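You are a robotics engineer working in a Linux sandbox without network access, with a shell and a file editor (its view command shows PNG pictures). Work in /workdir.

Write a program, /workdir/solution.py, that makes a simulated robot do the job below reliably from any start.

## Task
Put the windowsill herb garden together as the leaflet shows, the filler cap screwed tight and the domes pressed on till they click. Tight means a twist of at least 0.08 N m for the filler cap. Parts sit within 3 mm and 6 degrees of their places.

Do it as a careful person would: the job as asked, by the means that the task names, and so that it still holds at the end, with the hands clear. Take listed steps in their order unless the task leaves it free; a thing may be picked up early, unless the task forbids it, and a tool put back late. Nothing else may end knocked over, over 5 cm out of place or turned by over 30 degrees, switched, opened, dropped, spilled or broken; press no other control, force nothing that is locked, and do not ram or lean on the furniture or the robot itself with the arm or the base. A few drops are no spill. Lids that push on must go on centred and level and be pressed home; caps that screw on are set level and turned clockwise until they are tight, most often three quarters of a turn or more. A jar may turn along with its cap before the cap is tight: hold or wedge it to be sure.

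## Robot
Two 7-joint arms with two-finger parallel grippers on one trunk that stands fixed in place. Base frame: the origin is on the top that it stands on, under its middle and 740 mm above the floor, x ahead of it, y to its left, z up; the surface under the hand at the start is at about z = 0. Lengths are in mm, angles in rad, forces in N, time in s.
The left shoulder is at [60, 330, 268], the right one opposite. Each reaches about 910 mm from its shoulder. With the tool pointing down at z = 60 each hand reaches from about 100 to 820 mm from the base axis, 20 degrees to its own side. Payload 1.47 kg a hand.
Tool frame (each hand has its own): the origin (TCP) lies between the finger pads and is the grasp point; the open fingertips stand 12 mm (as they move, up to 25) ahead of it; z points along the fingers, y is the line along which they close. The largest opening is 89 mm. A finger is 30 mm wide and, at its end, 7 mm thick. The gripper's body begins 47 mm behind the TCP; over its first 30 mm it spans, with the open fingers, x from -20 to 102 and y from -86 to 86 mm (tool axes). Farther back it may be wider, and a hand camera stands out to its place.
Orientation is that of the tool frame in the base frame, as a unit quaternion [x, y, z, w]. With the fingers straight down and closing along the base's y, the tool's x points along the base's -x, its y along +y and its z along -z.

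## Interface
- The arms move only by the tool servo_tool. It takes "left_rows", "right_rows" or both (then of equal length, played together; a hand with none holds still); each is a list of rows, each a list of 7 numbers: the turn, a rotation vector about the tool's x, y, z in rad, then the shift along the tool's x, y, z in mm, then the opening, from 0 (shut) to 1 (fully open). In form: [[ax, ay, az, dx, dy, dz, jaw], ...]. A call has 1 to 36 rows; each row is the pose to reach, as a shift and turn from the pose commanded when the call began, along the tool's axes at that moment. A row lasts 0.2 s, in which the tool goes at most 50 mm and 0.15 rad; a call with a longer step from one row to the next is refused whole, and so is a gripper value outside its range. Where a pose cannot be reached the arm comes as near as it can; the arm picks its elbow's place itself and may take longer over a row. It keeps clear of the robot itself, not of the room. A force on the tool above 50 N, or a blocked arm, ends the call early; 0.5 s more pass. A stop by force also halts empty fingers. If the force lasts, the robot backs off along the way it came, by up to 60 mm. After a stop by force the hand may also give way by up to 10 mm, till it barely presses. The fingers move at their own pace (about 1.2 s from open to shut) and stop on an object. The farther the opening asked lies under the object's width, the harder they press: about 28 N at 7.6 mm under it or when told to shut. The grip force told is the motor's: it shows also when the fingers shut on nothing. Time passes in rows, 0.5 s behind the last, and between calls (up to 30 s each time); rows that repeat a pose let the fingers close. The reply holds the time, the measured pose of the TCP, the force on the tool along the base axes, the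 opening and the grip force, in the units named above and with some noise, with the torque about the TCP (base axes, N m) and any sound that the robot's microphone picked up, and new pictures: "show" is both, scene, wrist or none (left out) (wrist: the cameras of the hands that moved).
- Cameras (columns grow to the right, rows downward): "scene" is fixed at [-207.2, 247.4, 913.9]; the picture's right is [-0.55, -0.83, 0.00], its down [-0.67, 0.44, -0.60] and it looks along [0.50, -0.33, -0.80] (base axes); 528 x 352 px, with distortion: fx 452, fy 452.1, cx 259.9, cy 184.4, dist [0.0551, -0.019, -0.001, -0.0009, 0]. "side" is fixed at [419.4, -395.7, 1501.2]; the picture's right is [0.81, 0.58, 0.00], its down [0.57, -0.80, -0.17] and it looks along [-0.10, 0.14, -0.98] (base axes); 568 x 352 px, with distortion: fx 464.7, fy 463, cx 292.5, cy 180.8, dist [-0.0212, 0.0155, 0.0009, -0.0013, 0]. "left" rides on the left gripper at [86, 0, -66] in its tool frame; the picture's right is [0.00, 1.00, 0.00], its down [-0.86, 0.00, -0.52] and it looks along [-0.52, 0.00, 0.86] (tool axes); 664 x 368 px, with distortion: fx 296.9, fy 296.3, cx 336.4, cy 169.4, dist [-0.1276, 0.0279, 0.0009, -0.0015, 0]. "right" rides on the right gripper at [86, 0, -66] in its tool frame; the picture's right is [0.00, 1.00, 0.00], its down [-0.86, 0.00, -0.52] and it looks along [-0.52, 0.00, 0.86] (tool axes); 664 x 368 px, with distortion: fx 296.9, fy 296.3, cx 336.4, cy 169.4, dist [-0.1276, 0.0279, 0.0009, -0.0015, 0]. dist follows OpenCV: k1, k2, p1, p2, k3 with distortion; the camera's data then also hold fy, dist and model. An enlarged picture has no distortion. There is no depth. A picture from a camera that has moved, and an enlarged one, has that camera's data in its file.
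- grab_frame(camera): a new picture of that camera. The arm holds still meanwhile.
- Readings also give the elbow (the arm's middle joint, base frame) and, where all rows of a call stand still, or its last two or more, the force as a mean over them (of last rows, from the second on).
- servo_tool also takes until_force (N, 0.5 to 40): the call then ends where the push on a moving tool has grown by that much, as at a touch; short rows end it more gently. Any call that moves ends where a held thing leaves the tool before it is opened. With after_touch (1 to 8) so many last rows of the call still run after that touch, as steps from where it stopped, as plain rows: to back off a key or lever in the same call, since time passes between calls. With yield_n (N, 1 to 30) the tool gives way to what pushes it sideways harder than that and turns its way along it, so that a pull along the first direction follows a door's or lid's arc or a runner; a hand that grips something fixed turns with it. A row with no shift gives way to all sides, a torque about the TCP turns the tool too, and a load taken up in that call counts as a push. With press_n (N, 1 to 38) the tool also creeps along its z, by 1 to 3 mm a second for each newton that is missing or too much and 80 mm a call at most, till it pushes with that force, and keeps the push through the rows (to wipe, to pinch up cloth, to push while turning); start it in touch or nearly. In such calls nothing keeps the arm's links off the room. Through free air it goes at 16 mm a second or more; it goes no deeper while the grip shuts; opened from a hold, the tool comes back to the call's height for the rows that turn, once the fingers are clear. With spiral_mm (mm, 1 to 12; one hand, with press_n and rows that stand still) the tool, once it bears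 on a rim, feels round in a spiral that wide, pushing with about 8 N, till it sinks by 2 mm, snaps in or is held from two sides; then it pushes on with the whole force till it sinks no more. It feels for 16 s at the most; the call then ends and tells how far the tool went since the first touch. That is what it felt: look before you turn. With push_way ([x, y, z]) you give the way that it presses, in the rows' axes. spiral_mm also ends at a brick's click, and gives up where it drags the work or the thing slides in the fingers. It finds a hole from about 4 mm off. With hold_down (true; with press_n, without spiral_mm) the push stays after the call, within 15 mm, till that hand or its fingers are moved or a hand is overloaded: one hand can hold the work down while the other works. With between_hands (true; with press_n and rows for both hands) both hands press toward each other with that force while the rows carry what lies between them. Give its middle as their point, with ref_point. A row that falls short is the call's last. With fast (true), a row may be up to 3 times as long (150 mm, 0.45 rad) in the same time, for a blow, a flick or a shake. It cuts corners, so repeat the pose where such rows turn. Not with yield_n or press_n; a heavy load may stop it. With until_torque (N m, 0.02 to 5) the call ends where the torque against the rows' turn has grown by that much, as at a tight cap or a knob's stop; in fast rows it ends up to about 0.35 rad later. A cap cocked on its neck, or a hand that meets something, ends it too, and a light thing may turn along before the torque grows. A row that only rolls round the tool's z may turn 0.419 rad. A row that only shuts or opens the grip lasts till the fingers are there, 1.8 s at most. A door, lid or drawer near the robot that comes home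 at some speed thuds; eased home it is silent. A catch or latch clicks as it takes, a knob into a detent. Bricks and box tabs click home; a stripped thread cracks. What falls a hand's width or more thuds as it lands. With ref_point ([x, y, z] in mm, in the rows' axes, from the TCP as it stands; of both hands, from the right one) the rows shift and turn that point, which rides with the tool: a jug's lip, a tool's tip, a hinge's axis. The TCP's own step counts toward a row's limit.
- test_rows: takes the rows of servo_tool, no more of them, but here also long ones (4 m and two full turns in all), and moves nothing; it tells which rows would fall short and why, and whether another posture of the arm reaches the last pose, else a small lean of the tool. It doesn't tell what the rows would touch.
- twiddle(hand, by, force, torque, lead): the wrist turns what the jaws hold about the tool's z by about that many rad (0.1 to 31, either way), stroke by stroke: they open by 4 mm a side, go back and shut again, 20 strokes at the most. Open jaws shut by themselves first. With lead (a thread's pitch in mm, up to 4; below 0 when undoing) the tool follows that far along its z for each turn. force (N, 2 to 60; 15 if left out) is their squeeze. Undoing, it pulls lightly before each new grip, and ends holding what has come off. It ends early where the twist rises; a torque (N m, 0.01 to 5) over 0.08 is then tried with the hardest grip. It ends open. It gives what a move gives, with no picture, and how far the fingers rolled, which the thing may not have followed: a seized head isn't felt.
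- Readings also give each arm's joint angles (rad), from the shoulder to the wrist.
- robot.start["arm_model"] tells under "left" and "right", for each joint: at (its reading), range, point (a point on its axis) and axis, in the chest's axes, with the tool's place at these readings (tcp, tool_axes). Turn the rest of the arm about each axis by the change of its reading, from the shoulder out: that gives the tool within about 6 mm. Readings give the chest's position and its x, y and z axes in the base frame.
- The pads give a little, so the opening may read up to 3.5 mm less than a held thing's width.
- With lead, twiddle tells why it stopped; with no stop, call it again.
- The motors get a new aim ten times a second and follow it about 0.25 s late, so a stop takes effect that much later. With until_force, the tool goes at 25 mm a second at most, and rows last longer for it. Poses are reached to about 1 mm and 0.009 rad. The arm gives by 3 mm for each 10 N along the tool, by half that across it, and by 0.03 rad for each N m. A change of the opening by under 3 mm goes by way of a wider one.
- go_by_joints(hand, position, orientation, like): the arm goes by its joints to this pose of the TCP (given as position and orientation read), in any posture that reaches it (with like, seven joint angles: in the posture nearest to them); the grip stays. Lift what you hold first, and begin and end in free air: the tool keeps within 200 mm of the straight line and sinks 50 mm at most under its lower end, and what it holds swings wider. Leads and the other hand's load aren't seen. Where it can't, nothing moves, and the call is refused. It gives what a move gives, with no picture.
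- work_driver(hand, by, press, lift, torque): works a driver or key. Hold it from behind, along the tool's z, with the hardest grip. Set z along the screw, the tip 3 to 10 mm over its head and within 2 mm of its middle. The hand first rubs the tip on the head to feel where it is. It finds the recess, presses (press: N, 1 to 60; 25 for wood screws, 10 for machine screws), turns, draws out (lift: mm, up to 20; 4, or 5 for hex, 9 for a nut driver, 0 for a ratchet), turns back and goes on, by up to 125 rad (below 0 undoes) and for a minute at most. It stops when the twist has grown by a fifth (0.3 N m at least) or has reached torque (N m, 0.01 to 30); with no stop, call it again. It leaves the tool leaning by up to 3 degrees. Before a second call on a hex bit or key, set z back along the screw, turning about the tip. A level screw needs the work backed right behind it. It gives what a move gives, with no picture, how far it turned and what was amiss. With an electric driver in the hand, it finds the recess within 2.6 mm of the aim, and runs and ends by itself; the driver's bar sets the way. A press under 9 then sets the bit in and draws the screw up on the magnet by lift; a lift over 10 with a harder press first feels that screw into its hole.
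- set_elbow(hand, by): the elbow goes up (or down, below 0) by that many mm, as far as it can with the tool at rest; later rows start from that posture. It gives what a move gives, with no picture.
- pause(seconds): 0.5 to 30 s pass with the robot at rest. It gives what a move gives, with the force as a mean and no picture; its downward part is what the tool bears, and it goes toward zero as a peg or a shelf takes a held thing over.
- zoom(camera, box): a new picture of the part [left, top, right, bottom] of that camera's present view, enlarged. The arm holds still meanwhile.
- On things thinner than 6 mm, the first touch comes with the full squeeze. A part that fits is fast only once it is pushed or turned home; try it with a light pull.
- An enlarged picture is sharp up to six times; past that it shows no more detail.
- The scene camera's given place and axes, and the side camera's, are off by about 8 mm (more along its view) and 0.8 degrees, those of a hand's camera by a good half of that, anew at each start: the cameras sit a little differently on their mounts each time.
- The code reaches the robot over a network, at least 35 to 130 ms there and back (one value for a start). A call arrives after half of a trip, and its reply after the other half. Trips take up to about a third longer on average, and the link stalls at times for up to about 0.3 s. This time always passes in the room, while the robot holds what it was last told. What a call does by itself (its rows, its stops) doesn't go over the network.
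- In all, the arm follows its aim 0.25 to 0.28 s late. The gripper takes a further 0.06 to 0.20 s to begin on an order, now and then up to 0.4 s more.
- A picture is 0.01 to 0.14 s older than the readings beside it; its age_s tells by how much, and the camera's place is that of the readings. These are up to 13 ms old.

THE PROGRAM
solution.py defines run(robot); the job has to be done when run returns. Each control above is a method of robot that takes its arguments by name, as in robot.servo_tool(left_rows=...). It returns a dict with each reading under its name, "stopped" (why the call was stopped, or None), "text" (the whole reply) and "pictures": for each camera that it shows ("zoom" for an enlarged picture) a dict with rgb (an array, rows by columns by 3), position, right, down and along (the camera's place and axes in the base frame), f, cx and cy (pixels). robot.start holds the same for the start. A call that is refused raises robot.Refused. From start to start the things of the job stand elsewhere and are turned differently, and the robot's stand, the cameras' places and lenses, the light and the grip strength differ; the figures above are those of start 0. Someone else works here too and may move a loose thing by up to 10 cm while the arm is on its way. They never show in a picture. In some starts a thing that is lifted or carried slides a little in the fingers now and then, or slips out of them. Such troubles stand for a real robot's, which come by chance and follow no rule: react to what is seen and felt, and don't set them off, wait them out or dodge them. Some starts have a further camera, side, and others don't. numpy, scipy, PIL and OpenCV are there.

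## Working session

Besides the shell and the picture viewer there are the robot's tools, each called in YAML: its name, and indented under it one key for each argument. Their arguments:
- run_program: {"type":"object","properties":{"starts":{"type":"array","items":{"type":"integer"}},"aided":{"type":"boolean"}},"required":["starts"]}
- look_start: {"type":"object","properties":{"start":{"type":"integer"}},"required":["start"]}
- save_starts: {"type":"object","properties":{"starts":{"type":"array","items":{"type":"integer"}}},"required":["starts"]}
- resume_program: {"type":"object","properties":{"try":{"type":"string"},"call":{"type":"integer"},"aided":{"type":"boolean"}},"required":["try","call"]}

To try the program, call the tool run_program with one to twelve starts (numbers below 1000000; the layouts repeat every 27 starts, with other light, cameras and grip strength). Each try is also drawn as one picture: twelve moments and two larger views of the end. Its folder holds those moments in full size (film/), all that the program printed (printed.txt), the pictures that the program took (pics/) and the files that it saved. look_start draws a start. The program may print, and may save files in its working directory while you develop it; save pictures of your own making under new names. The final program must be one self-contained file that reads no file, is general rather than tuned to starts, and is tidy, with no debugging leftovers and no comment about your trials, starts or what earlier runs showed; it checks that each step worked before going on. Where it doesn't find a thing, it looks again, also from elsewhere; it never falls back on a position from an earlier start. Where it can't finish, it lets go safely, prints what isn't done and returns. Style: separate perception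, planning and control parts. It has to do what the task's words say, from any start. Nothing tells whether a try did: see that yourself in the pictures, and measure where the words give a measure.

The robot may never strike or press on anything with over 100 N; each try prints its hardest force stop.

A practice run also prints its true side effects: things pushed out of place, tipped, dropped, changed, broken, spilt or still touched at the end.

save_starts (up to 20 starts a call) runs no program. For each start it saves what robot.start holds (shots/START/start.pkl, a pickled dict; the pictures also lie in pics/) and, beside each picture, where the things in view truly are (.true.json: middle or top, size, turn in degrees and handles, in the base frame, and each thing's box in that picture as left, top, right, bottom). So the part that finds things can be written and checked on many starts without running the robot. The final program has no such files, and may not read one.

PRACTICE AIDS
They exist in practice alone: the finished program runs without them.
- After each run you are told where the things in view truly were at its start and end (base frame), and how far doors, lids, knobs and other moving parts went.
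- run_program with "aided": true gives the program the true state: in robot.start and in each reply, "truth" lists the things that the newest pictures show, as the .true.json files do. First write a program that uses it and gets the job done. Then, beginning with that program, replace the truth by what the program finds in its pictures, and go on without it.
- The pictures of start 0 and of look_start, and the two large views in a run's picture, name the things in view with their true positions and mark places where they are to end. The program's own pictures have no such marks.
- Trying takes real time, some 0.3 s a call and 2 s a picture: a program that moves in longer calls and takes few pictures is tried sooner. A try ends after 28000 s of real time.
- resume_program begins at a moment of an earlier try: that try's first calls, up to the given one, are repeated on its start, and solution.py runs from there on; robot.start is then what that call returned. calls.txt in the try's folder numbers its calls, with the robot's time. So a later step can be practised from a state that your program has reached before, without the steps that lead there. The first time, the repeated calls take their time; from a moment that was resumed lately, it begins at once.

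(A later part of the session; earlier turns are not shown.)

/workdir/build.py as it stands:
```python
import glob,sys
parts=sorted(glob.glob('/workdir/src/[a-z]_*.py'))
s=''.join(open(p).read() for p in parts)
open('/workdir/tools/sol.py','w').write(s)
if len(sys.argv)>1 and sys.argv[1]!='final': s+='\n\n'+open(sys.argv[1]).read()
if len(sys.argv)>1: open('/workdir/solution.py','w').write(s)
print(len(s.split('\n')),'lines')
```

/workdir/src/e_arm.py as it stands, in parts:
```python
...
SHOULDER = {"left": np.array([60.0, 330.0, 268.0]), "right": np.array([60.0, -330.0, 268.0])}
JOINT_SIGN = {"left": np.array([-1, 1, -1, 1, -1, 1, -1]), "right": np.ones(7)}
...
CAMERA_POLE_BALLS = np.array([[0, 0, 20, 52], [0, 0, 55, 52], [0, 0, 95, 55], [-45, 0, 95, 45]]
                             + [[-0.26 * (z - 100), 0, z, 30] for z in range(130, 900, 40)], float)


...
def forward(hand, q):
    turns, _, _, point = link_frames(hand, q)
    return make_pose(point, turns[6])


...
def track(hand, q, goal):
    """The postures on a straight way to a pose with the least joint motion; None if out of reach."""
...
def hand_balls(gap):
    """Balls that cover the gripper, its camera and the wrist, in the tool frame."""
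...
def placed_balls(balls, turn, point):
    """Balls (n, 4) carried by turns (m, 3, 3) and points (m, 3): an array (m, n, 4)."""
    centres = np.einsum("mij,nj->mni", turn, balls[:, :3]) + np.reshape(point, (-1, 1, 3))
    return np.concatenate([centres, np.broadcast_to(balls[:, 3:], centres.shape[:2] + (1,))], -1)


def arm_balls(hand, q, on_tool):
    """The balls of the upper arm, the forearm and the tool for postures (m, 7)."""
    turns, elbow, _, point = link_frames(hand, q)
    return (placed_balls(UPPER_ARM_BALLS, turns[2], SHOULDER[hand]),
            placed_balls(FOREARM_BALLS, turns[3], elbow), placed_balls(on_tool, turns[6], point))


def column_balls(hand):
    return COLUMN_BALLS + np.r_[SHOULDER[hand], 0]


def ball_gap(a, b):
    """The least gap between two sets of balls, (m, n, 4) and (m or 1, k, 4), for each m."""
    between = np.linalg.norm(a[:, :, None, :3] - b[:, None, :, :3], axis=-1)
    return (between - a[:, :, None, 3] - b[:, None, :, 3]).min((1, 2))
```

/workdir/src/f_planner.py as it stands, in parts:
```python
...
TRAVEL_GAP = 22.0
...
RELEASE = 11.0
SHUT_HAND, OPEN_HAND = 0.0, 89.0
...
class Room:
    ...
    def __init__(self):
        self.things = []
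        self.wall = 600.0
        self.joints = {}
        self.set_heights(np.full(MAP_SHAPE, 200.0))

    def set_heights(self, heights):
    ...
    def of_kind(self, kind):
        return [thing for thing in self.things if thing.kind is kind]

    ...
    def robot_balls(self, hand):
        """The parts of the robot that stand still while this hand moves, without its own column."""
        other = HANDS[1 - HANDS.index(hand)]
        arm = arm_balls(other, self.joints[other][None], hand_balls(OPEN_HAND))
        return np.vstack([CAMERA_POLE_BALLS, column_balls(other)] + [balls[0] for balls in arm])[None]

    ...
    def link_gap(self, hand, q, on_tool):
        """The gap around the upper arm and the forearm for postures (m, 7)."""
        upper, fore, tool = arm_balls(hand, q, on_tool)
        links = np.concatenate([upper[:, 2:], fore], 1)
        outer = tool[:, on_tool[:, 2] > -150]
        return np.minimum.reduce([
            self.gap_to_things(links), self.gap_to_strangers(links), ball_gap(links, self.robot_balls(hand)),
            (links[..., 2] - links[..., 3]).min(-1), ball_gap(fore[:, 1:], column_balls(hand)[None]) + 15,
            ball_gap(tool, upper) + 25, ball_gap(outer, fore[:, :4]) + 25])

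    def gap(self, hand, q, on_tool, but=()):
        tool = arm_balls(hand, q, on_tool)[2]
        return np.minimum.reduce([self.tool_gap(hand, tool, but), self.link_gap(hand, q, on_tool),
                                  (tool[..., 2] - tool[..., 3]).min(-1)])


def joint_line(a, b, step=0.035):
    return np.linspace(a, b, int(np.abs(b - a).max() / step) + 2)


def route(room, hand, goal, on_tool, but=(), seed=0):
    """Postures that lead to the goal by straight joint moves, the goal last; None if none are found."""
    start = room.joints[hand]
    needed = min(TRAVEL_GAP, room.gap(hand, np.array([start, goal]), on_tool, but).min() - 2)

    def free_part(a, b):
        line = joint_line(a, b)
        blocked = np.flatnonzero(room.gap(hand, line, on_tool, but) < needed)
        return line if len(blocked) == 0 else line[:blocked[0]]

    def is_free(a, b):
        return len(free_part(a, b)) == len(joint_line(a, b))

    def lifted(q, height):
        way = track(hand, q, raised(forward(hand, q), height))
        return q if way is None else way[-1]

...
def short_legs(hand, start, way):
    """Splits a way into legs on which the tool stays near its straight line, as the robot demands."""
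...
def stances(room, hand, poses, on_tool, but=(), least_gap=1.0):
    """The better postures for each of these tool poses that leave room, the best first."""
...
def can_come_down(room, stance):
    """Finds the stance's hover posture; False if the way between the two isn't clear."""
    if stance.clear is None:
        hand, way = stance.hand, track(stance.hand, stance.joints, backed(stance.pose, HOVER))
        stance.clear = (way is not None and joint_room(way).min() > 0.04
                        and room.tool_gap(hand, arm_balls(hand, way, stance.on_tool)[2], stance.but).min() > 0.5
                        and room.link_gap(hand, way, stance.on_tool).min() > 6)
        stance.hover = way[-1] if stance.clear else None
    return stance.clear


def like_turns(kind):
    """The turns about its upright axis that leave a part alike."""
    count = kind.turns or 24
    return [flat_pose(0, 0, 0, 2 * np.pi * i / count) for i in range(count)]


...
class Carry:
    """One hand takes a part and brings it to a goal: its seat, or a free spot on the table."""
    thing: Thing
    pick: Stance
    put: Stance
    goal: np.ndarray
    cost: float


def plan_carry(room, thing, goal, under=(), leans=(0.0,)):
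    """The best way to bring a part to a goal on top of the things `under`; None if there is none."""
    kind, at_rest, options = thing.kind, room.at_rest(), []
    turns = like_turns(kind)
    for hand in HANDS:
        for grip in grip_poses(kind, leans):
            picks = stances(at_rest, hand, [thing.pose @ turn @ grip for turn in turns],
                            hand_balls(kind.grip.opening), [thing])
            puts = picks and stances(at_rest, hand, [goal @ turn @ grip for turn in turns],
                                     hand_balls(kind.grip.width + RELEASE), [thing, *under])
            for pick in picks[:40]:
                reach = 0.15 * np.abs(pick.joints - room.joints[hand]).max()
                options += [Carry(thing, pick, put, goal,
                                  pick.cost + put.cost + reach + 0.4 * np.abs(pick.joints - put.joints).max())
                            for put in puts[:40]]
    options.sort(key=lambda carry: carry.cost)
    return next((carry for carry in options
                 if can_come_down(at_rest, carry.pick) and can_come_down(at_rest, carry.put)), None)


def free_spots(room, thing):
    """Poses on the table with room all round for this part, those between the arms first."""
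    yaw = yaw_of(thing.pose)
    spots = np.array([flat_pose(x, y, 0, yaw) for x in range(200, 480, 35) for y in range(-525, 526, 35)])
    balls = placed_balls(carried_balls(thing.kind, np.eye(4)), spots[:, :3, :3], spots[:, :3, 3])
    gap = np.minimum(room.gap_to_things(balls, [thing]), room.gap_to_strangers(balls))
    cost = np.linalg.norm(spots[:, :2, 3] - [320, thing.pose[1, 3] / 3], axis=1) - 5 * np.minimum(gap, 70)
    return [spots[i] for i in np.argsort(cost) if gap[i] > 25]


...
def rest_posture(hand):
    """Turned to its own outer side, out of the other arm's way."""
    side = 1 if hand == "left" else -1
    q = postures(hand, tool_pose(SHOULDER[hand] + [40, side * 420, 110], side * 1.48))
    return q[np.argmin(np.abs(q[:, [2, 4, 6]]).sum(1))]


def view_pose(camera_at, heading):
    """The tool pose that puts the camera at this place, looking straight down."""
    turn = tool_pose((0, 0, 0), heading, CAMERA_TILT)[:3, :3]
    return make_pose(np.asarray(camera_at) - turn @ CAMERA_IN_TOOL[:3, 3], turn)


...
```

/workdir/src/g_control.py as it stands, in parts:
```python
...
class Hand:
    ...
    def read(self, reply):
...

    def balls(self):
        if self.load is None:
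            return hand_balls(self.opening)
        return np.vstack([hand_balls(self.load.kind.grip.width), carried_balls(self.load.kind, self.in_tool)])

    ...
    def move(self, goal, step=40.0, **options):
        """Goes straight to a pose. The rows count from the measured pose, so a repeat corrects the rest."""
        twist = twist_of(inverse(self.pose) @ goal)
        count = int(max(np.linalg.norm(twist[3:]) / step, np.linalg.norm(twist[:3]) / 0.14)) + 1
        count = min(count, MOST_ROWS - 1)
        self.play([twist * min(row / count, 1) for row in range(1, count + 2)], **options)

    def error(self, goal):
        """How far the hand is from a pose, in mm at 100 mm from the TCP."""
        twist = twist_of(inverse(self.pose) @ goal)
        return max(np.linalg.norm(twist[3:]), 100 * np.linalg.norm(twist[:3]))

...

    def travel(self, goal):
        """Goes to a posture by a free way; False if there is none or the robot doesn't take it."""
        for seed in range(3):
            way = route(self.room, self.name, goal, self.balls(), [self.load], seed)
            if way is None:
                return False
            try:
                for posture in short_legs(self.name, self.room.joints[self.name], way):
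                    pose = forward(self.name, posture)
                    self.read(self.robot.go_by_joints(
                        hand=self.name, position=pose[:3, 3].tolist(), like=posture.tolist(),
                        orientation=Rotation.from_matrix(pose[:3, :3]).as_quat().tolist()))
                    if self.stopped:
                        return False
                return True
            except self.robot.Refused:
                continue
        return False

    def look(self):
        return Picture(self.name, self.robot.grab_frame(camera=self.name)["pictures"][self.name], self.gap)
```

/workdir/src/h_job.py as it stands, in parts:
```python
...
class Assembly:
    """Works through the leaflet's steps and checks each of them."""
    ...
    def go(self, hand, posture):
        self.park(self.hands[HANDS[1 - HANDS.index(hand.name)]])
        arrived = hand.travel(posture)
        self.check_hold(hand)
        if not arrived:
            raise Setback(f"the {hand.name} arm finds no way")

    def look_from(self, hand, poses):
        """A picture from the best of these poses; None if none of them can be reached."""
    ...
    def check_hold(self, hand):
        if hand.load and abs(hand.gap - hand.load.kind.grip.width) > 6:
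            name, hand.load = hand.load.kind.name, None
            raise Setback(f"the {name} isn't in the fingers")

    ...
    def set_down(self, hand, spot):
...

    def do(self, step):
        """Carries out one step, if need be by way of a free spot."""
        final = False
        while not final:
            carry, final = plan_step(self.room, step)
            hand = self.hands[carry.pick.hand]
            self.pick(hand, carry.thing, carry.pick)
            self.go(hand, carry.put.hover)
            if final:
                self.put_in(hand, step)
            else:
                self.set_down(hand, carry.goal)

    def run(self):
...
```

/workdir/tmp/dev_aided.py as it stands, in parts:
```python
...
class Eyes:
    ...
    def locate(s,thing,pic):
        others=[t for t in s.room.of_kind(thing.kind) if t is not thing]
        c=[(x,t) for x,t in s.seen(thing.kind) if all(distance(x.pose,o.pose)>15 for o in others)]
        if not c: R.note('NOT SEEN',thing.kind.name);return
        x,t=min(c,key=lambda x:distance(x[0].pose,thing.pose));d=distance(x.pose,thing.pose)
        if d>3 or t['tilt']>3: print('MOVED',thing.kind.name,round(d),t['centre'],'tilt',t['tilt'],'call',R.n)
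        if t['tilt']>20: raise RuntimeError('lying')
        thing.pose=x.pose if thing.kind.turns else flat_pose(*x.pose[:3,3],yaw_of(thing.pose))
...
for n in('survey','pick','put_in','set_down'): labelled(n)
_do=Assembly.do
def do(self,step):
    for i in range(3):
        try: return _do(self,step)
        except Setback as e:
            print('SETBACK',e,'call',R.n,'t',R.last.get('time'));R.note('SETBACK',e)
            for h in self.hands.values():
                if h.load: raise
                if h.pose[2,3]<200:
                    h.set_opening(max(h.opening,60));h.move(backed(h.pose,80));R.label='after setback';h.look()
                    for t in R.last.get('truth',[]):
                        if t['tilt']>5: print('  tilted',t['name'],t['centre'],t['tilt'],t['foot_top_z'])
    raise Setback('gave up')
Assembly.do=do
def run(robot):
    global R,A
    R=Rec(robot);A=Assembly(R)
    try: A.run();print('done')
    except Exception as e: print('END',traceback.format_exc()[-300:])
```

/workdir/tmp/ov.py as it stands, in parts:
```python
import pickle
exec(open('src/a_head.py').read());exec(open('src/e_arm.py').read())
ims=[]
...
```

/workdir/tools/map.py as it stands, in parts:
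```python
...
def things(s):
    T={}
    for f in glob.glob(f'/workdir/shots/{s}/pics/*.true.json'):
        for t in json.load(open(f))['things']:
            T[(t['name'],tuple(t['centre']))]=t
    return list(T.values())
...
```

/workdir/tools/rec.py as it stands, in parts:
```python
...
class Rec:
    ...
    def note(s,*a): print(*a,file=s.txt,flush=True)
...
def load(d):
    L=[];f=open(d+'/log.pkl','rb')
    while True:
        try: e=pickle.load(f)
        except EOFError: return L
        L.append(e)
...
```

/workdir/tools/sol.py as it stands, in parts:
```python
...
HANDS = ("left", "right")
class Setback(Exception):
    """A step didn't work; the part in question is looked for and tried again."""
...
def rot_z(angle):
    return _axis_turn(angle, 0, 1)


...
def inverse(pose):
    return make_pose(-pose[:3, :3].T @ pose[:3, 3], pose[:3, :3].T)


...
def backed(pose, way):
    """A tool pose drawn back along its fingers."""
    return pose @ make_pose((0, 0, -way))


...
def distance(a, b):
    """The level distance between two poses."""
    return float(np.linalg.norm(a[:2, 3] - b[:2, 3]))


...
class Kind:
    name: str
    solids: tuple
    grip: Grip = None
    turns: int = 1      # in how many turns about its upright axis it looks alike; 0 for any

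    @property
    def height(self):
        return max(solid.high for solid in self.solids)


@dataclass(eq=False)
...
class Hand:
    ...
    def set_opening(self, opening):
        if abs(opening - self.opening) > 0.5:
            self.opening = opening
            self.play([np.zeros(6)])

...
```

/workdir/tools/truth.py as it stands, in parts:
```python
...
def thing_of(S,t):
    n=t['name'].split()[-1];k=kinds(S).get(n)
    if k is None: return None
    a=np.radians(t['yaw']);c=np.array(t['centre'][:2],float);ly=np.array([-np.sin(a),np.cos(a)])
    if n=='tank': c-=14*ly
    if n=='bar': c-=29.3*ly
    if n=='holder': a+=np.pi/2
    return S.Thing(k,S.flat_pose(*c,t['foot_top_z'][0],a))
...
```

```bash
cd /workdir && python3 - <<'E'
import re
def sub(f,a,b):
    s=open(f).read();assert s.count(a)==1,(f,a,s.count(a));open(f,'w').write(s.replace(a,b))
sub('src/e_arm.py','''                             + [[-0.26 * (z - 100), 0, z, 30] for z in range(130, 900, 40)], float)
''','''                             + [[-0.26 * (z - 100), 0, z, 32] for z in range(130, 900, 40)]
                             + [[-200, y, 900, 120] for y in (0, 125, 250)], float)
# The robot keeps a wide berth round each shoulder's housing, wider still with the other arm.
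OWN_SHOULDER_BALLS = np.array([[15, 68, 135, 55]], float)
OTHER_SHOULDER_BALLS = np.array([[15, 68, 135, 58], [0, 30, 90, 98]], float)
''')
sub('src/e_arm.py','''def column_balls(hand):''','''def shoulder_balls(hand, q, balls):
    mirror = [1, -1 if hand == "left" else 1, 1, 1]
    return placed_balls(balls * mirror, rot_z(q[:, 0] * JOINT_SIGN[hand][0]), SHOULDER[hand])


def column_balls(hand):''')
sub('src/f_planner.py','''        arm = arm_balls(other, self.joints[other][None], hand_balls(OPEN_HAND))
''','''        q = self.joints[other][None]
        arm = (*arm_balls(other, q, hand_balls(OPEN_HAND)), shoulder_balls(other, q, OTHER_SHOULDER_BALLS))
''')
sub('src/f_planner.py','''            ball_gap(tool, upper) + 25, ball_gap(outer, fore[:, :4]) + 25])
''','''            ball_gap(tool, upper) + 25, ball_gap(outer, fore[:, :4]) + 25,
            ball_gap(tool, shoulder_balls(hand, q, OWN_SHOULDER_BALLS))])

    def near_refused(self, hand, q, within):
        """Which of the postures (m, 7) lie near one that the robot wouldn't go to."""
        return (np.abs(q[:, None] - np.reshape(self.refused[hand], (-1, 7))).max(-1) < within).any(-1)
''')
sub('src/f_planner.py','''        self.joints = {}
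        self.set_heights''','''        self.joints = {}
        self.refused = {hand: [] for hand in HANDS}
        self.set_heights''')
sub('src/f_planner.py','''    needed = min(TRAVEL_GAP, room.gap(hand, np.array([start, goal]), on_tool, but).min() - 2)

    def free_part(a, b):
        line = joint_line(a, b)
        blocked = np.flatnonzero(room.gap(hand, line, on_tool, but) < needed)
''','''    ends = np.array([start, goal])
    end_gaps = room.gap(hand, ends, on_tool, but)

    def free_part(a, b):
        line = joint_line(a, b)
        from_ends = np.abs(line[:, None] - ends).max(-1)
        needed = np.minimum(TRAVEL_GAP, (end_gaps - 3 + 20 * from_ends / (1 + seed)).min(-1))
        refused = room.near_refused(hand, line, 0.25) & (from_ends.min(-1) > 0.15)
        blocked = np.flatnonzero((room.gap(hand, line, on_tool, but) < needed) | refused)
''')
sub('src/f_planner.py','''                        and room.link_gap(hand, way, stance.on_tool).min() > 6)
''','''                        and room.link_gap(hand, way, stance.on_tool).min() > 6
                        and not room.near_refused(hand, way[-1:], 0.4)[0])
''')
s=open('src/g_control.py').read()
i=s.index('    def travel(');j=s.index('    def look(')
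s=s[:i]+'''    def _by_joints(self, posture):
        pose = forward(self.name, posture)
        try:
            self.read(self.robot.go_by_joints(
                hand=self.name, position=pose[:3, 3].tolist(), like=posture.tolist(),
                orientation=Rotation.from_matrix(pose[:3, :3]).as_quat().tolist()))
        except self.robot.Refused:
            return False
        return True

    def _leg(self, posture):
        """Goes by the joints as far as the robot will, and a short rest of the way in a straight line."""
        line = joint_line(self.joints, posture, 0.15)
        reached = len(line) - 1
        while reached > 0 and not self._by_joints(line[reached]):
            reached -= 1
        if self.stopped or reached == len(line) - 1:
            return not self.stopped
        goal = forward(self.name, posture)
        way = track(self.name, self.joints, goal)
        if (way is not None and np.abs(way[-1] - posture).max() < 0.4
                and self.room.gap(self.name, way, self.balls(), [self.load]).min() > 5):
            self.move(goal)
            if self.error(goal) < 8:
                return True
        self.room.refused[self.name] += [line[reached + 1], posture]
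        return False

    def travel(self, goal):
        """Goes to a posture by a free way; False if there is none or the robot doesn't take it."""
        self.stopped = None
        for seed in range(3):
            way = route(self.room, self.name, goal, self.balls(), [self.load], seed)
            if way and all(self._leg(posture) for posture in short_legs(self.name, self.joints, way)):
                return True
            if self.stopped:
                break
        return False

'''+s[j:]
s=s.replace('''    def balls(self):''','''    @property
    def joints(self):
        return self.room.joints[self.name]

    def balls(self):''')
open('src/g_control.py','w').write(s)
E
python3 build.py && cat tmp/feas.py && (timeout 550 python3 tmp/feas.py 3 7 9 12 > tmp/f1.txt & timeout 550 python3 tmp/feas.py 13 17 18 1 > tmp/f2.txt; wait; cat tmp/f1.txt tmp/f2.txt | cut -c1-400)
```

```text
1011 lines
import sys,time;sys.path.insert(0,'tools')
import sol as S,numpy as np
from truth import *
for s in map(int,sys.argv[1:]) if len(sys.argv)>1 else range(20):
    t0=time.time();room=true_room(S,s);tank=room.of_kind(S.TANK)[0];out=[]
    for st in S.STEPS:
        final=False
        while not final:
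            try: c,final=S.plan_step(room,st)
            except S.Setback as e: out.append('FAIL '+st.kind.name);break
            h=c.pick.hand;t=c.thing;k=t.kind
            room.joints={x:(room.joints[x] if x==h else S.rest_posture(x)) for x in S.HANDS}
            a=S.route(room,h,c.pick.hover,S.hand_balls(k.grip.opening));room.joints[h]=c.pick.hover
            b=S.route(room,h,c.put.hover,np.vstack([S.hand_balls(k.grip.width),S.carried_balls(k,S.inverse(c.pick.pose)@t.pose)]),[t]);room.joints[h]=c.put.hover
            fl=lambda q:'f' if q[5]<0 else ''
            out.append(k.name.split()[-1][:2]+':'+h[0].upper()+'%.0f'%c.cost+'(%s%s,%s%s)'%(len(a) if a else 'X',fl(c.pick.joints),len(b) if b else 'X',fl(c.put.joints))+('' if final else ' RELAY%s lean%.1f'%(c.goal[:2,3],np.arccos(-c.pick.pose[2,2]))))
            t.pose=c.goal
            if final: t.seat=st.seat
    print(s,' '.join(out),'%.0fs'%(time.time()-t0),flush=True)
3 de:L-0(3,1) ca:R3(2f,1f) ga:R2(3f,1f) ba:R1(1,1f) ba:L1(2f,2) ba:R-0(2,1) RELAY[445. 175.] lean0.4 ba:L-1(2,3) pl:R1(2,1f) pl:L-1(2,1) pl:L-1(1,1) do:R1(2,1f) do:L-1(3,1) do:L-0(1,1) po:R-1(1,1) ba:R-1(1,1) 18s
7 de:L-1(2,1) ca:L1(2,2) RELAY[ 445. -105.] lean0.4 ca:L-1(1,1) ga:R0(1,1) ba:L-1(2,1) ba:R-1(2,1) ba:R-1(1,1) pl:R-1(1,1) pl:R-1(1,1) pl:L-1(2,1) do:L-1(1,1) do:L-1(1,1) do:L0(1,2f) RELAY[410.  35.] lean0.4 do:L-2(1,1) po:R-2(1,1) ba:R-1(1,2) 17s
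9 de:L1(3,1) ca:L-0(3,1) ga:L0(1,2) ba:L-1(1,1) ba:L-0(1,1) ba:L2(2f,2) pl:L-1(1,1) pl:L-1(1,1) pl:L2(2f,3) do:L-1(2,1) do:L-0(1,1) do:L0(2,3) po:R-1(1,1) ba:R-0(1,1) 17s
12 de:R0(2,1) ca:R-0(1,1) ga:R-1(1,1) ba:L2(3f,1f) ba:L2(1f,1f) ba:L2(1f,1) pl:L1(1,3f) pl:R1(2,2) pl:L-1(1,1) do:L1(1,2f) do:L1(2,2f) do:L2(3f,2) po:L-1(1,1) ba:R-1(1,3) 14s
13 de:L-0(4,3) ca:R-0(1,2) ga:L1(3,2) ba:L-1(1,1) ba:R-1(2,1) ba:L-1(2,1) pl:L-1(1,1) pl:L-1(1,1) pl:R1(3f,1) do:R-1(1,1) do:L-1(3,1) do:R-0(2,1) RELAY[305. 175.] lean0.4 do:R-1(1,1) po:R-2(1,1) ba:R-1(1,2) 17s
17 de:R1(1,2f) ca:R1(1,1f) ga:R1(1,3f) ba:R1(2,2f) ba:R-0(1,1) ba:R0(1,1) pl:R1(1,2f) pl:R-0(1,1) pl:R1(1f,2) do:R1(1,2f) do:R-0(2,3) do:R2(1f,1) po:R-2(1,1) ba:R0(1,1) 15s
18 de:L0(2,2) ca:R2(1f,1f) ga:R4(3f,2f) ba:L-1(2,1) ba:L-1(1,1) ba:L-0(1,1) pl:L-1(1,1) pl:L-1(1,1) pl:L-1(3,1) RELAY[375. -70.] lean0.2 pl:L-2(1,1) do:L-1(1,1) do:L-2(1,1) do:L-1(1,1) po:R2(1,1) ba:R1(1,3) 14s
1 de:L0(2,2) ca:L-1(1,1) ga:L-0(1,1) ba:R-1(2,1) ba:L-1(1,1) ba:L1(1,1) pl:L-1(1,1) pl:L-1(1,1) pl:L2(2f,2) do:L-1(1,1) do:L-1(1,1) do:L-1(1,1) po:R-2(1,1) ba:R0(2f,2) 12s
```

```bash
cd /workdir && python3 - <<'E'
def sub(f,a,b):
    s=open(f).read();assert s.count(a)==1,(f,a,s.count(a));open(f,'w').write(s.replace(a,b))
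sub('src/f_planner.py','''    goal: np.ndarray
    cost: float
''','''    goal: np.ndarray
    under: list
    cost: float
''')
sub('src/f_planner.py','''Carry(thing, pick, put, goal,
''','''Carry(thing, pick, put, goal, under,
''')
sub('src/f_planner.py','''def free_spots(room, thing):''','''def plan_put(room, hand, thing, in_tool, goal, under=()):
    """The best stance for a hand that already holds the part; None if there is none."""
    at_rest = room.at_rest()
    options = stances(at_rest, hand, [goal @ turn @ inverse(in_tool) for turn in like_turns(thing.kind)],
                      hand_balls(thing.kind.grip.width + RELEASE), [thing, *under])
    options.sort(key=lambda stance: stance.cost + 0.4 * np.abs(stance.joints - room.joints[hand]).max())
    return next((stance for stance in options if can_come_down(at_rest, stance)), None)


def free_spots(room, thing):''')
sub('src/h_job.py','''    def do(self, step):''','''    def bring(self, hand, goal, under, stance=None):
        """Carries the part in the fingers to above its goal; False if no way leads there."""
        for _ in range(3):
            stance = stance or plan_put(self.room, hand.name, hand.load, hand.in_tool, goal, under)
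            arrived = stance is not None and hand.travel(stance.hover)
            self.check_hold(hand)
            if arrived or stance is None:
                return arrived
            self.room.refused[hand.name].append(stance.hover)
            stance = None
        return False

    def put_away(self, hand):
        for spot in free_spots(self.room, hand.load)[:12]:
            if self.bring(hand, spot, []):
                return self.set_down(hand, spot)
        raise Setback(f"there is no place for the {hand.load.kind.name}")

    def do(self, step):''')
sub('src/h_job.py','''            self.go(hand, carry.put.hover)
''','''            if not self.bring(hand, carry.goal, carry.under, carry.put):
                raise Setback(f"the {hand.name} arm finds no way with the {step.kind.name}")
''')
s=open('tmp/dev_aided.py').read()
i=s.index('_do=Assembly.do');j=s.index('def run(robot)')
s=s[:i]+'''_do=Assembly.do
def overview(self,h,at):
    for d in([0,0],[60,60]):
        self.look_from(h,[view_pose([at[0]+d[0],at[1]+d[1],400],a) for a in np.arange(0,6.2,.52)])
        for t in R.last.get('truth',[]):
            x=TR.thing_of(S,t)
            if x is None: continue
            near=min(distance(x.pose,o.pose) for o in self.room.of_kind(x.kind))
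            if (t['tilt']>5 or near>5) and not any(d): print('  odd',t['name'],t['centre'],'tilt',t['tilt'],t['foot_top_z'])
def do(self,step):
    for i in range(3):
        try: return _do(self,step)
        except Setback as e:
            print('SETBACK',e,'call',R.n,'t',R.last.get('time'));R.note('SETBACK',e);R.label='after setback'
            for h in self.hands.values():
                if np.abs(h.joints-rest_posture(h.name)).max()<.3: continue
                at=h.pose[:3,3].copy();h.look()
                if not h.load: h.set_opening(max(h.opening,60))
                if h.pose[2,3]<170: h.move(backed(h.pose,80))
                if h.load: self.put_away(h)
                elif 'fingers' in str(e):
                    print('  lost at',at.round());overview(self,h,at)
                    for t in self.room.of_kind(step.kind):
                        if t.seat is None:
                            try: self.eyes.locate(t,None)
                            except RuntimeError: self.room.things.remove(t);return
        except RuntimeError: return
Assembly.do=do
'''+s[j:]
open('tmp/dev_aided.py','w').write(s)
E
python3 build.py tmp/dev_aided.py
```

```text
1124 lines
```

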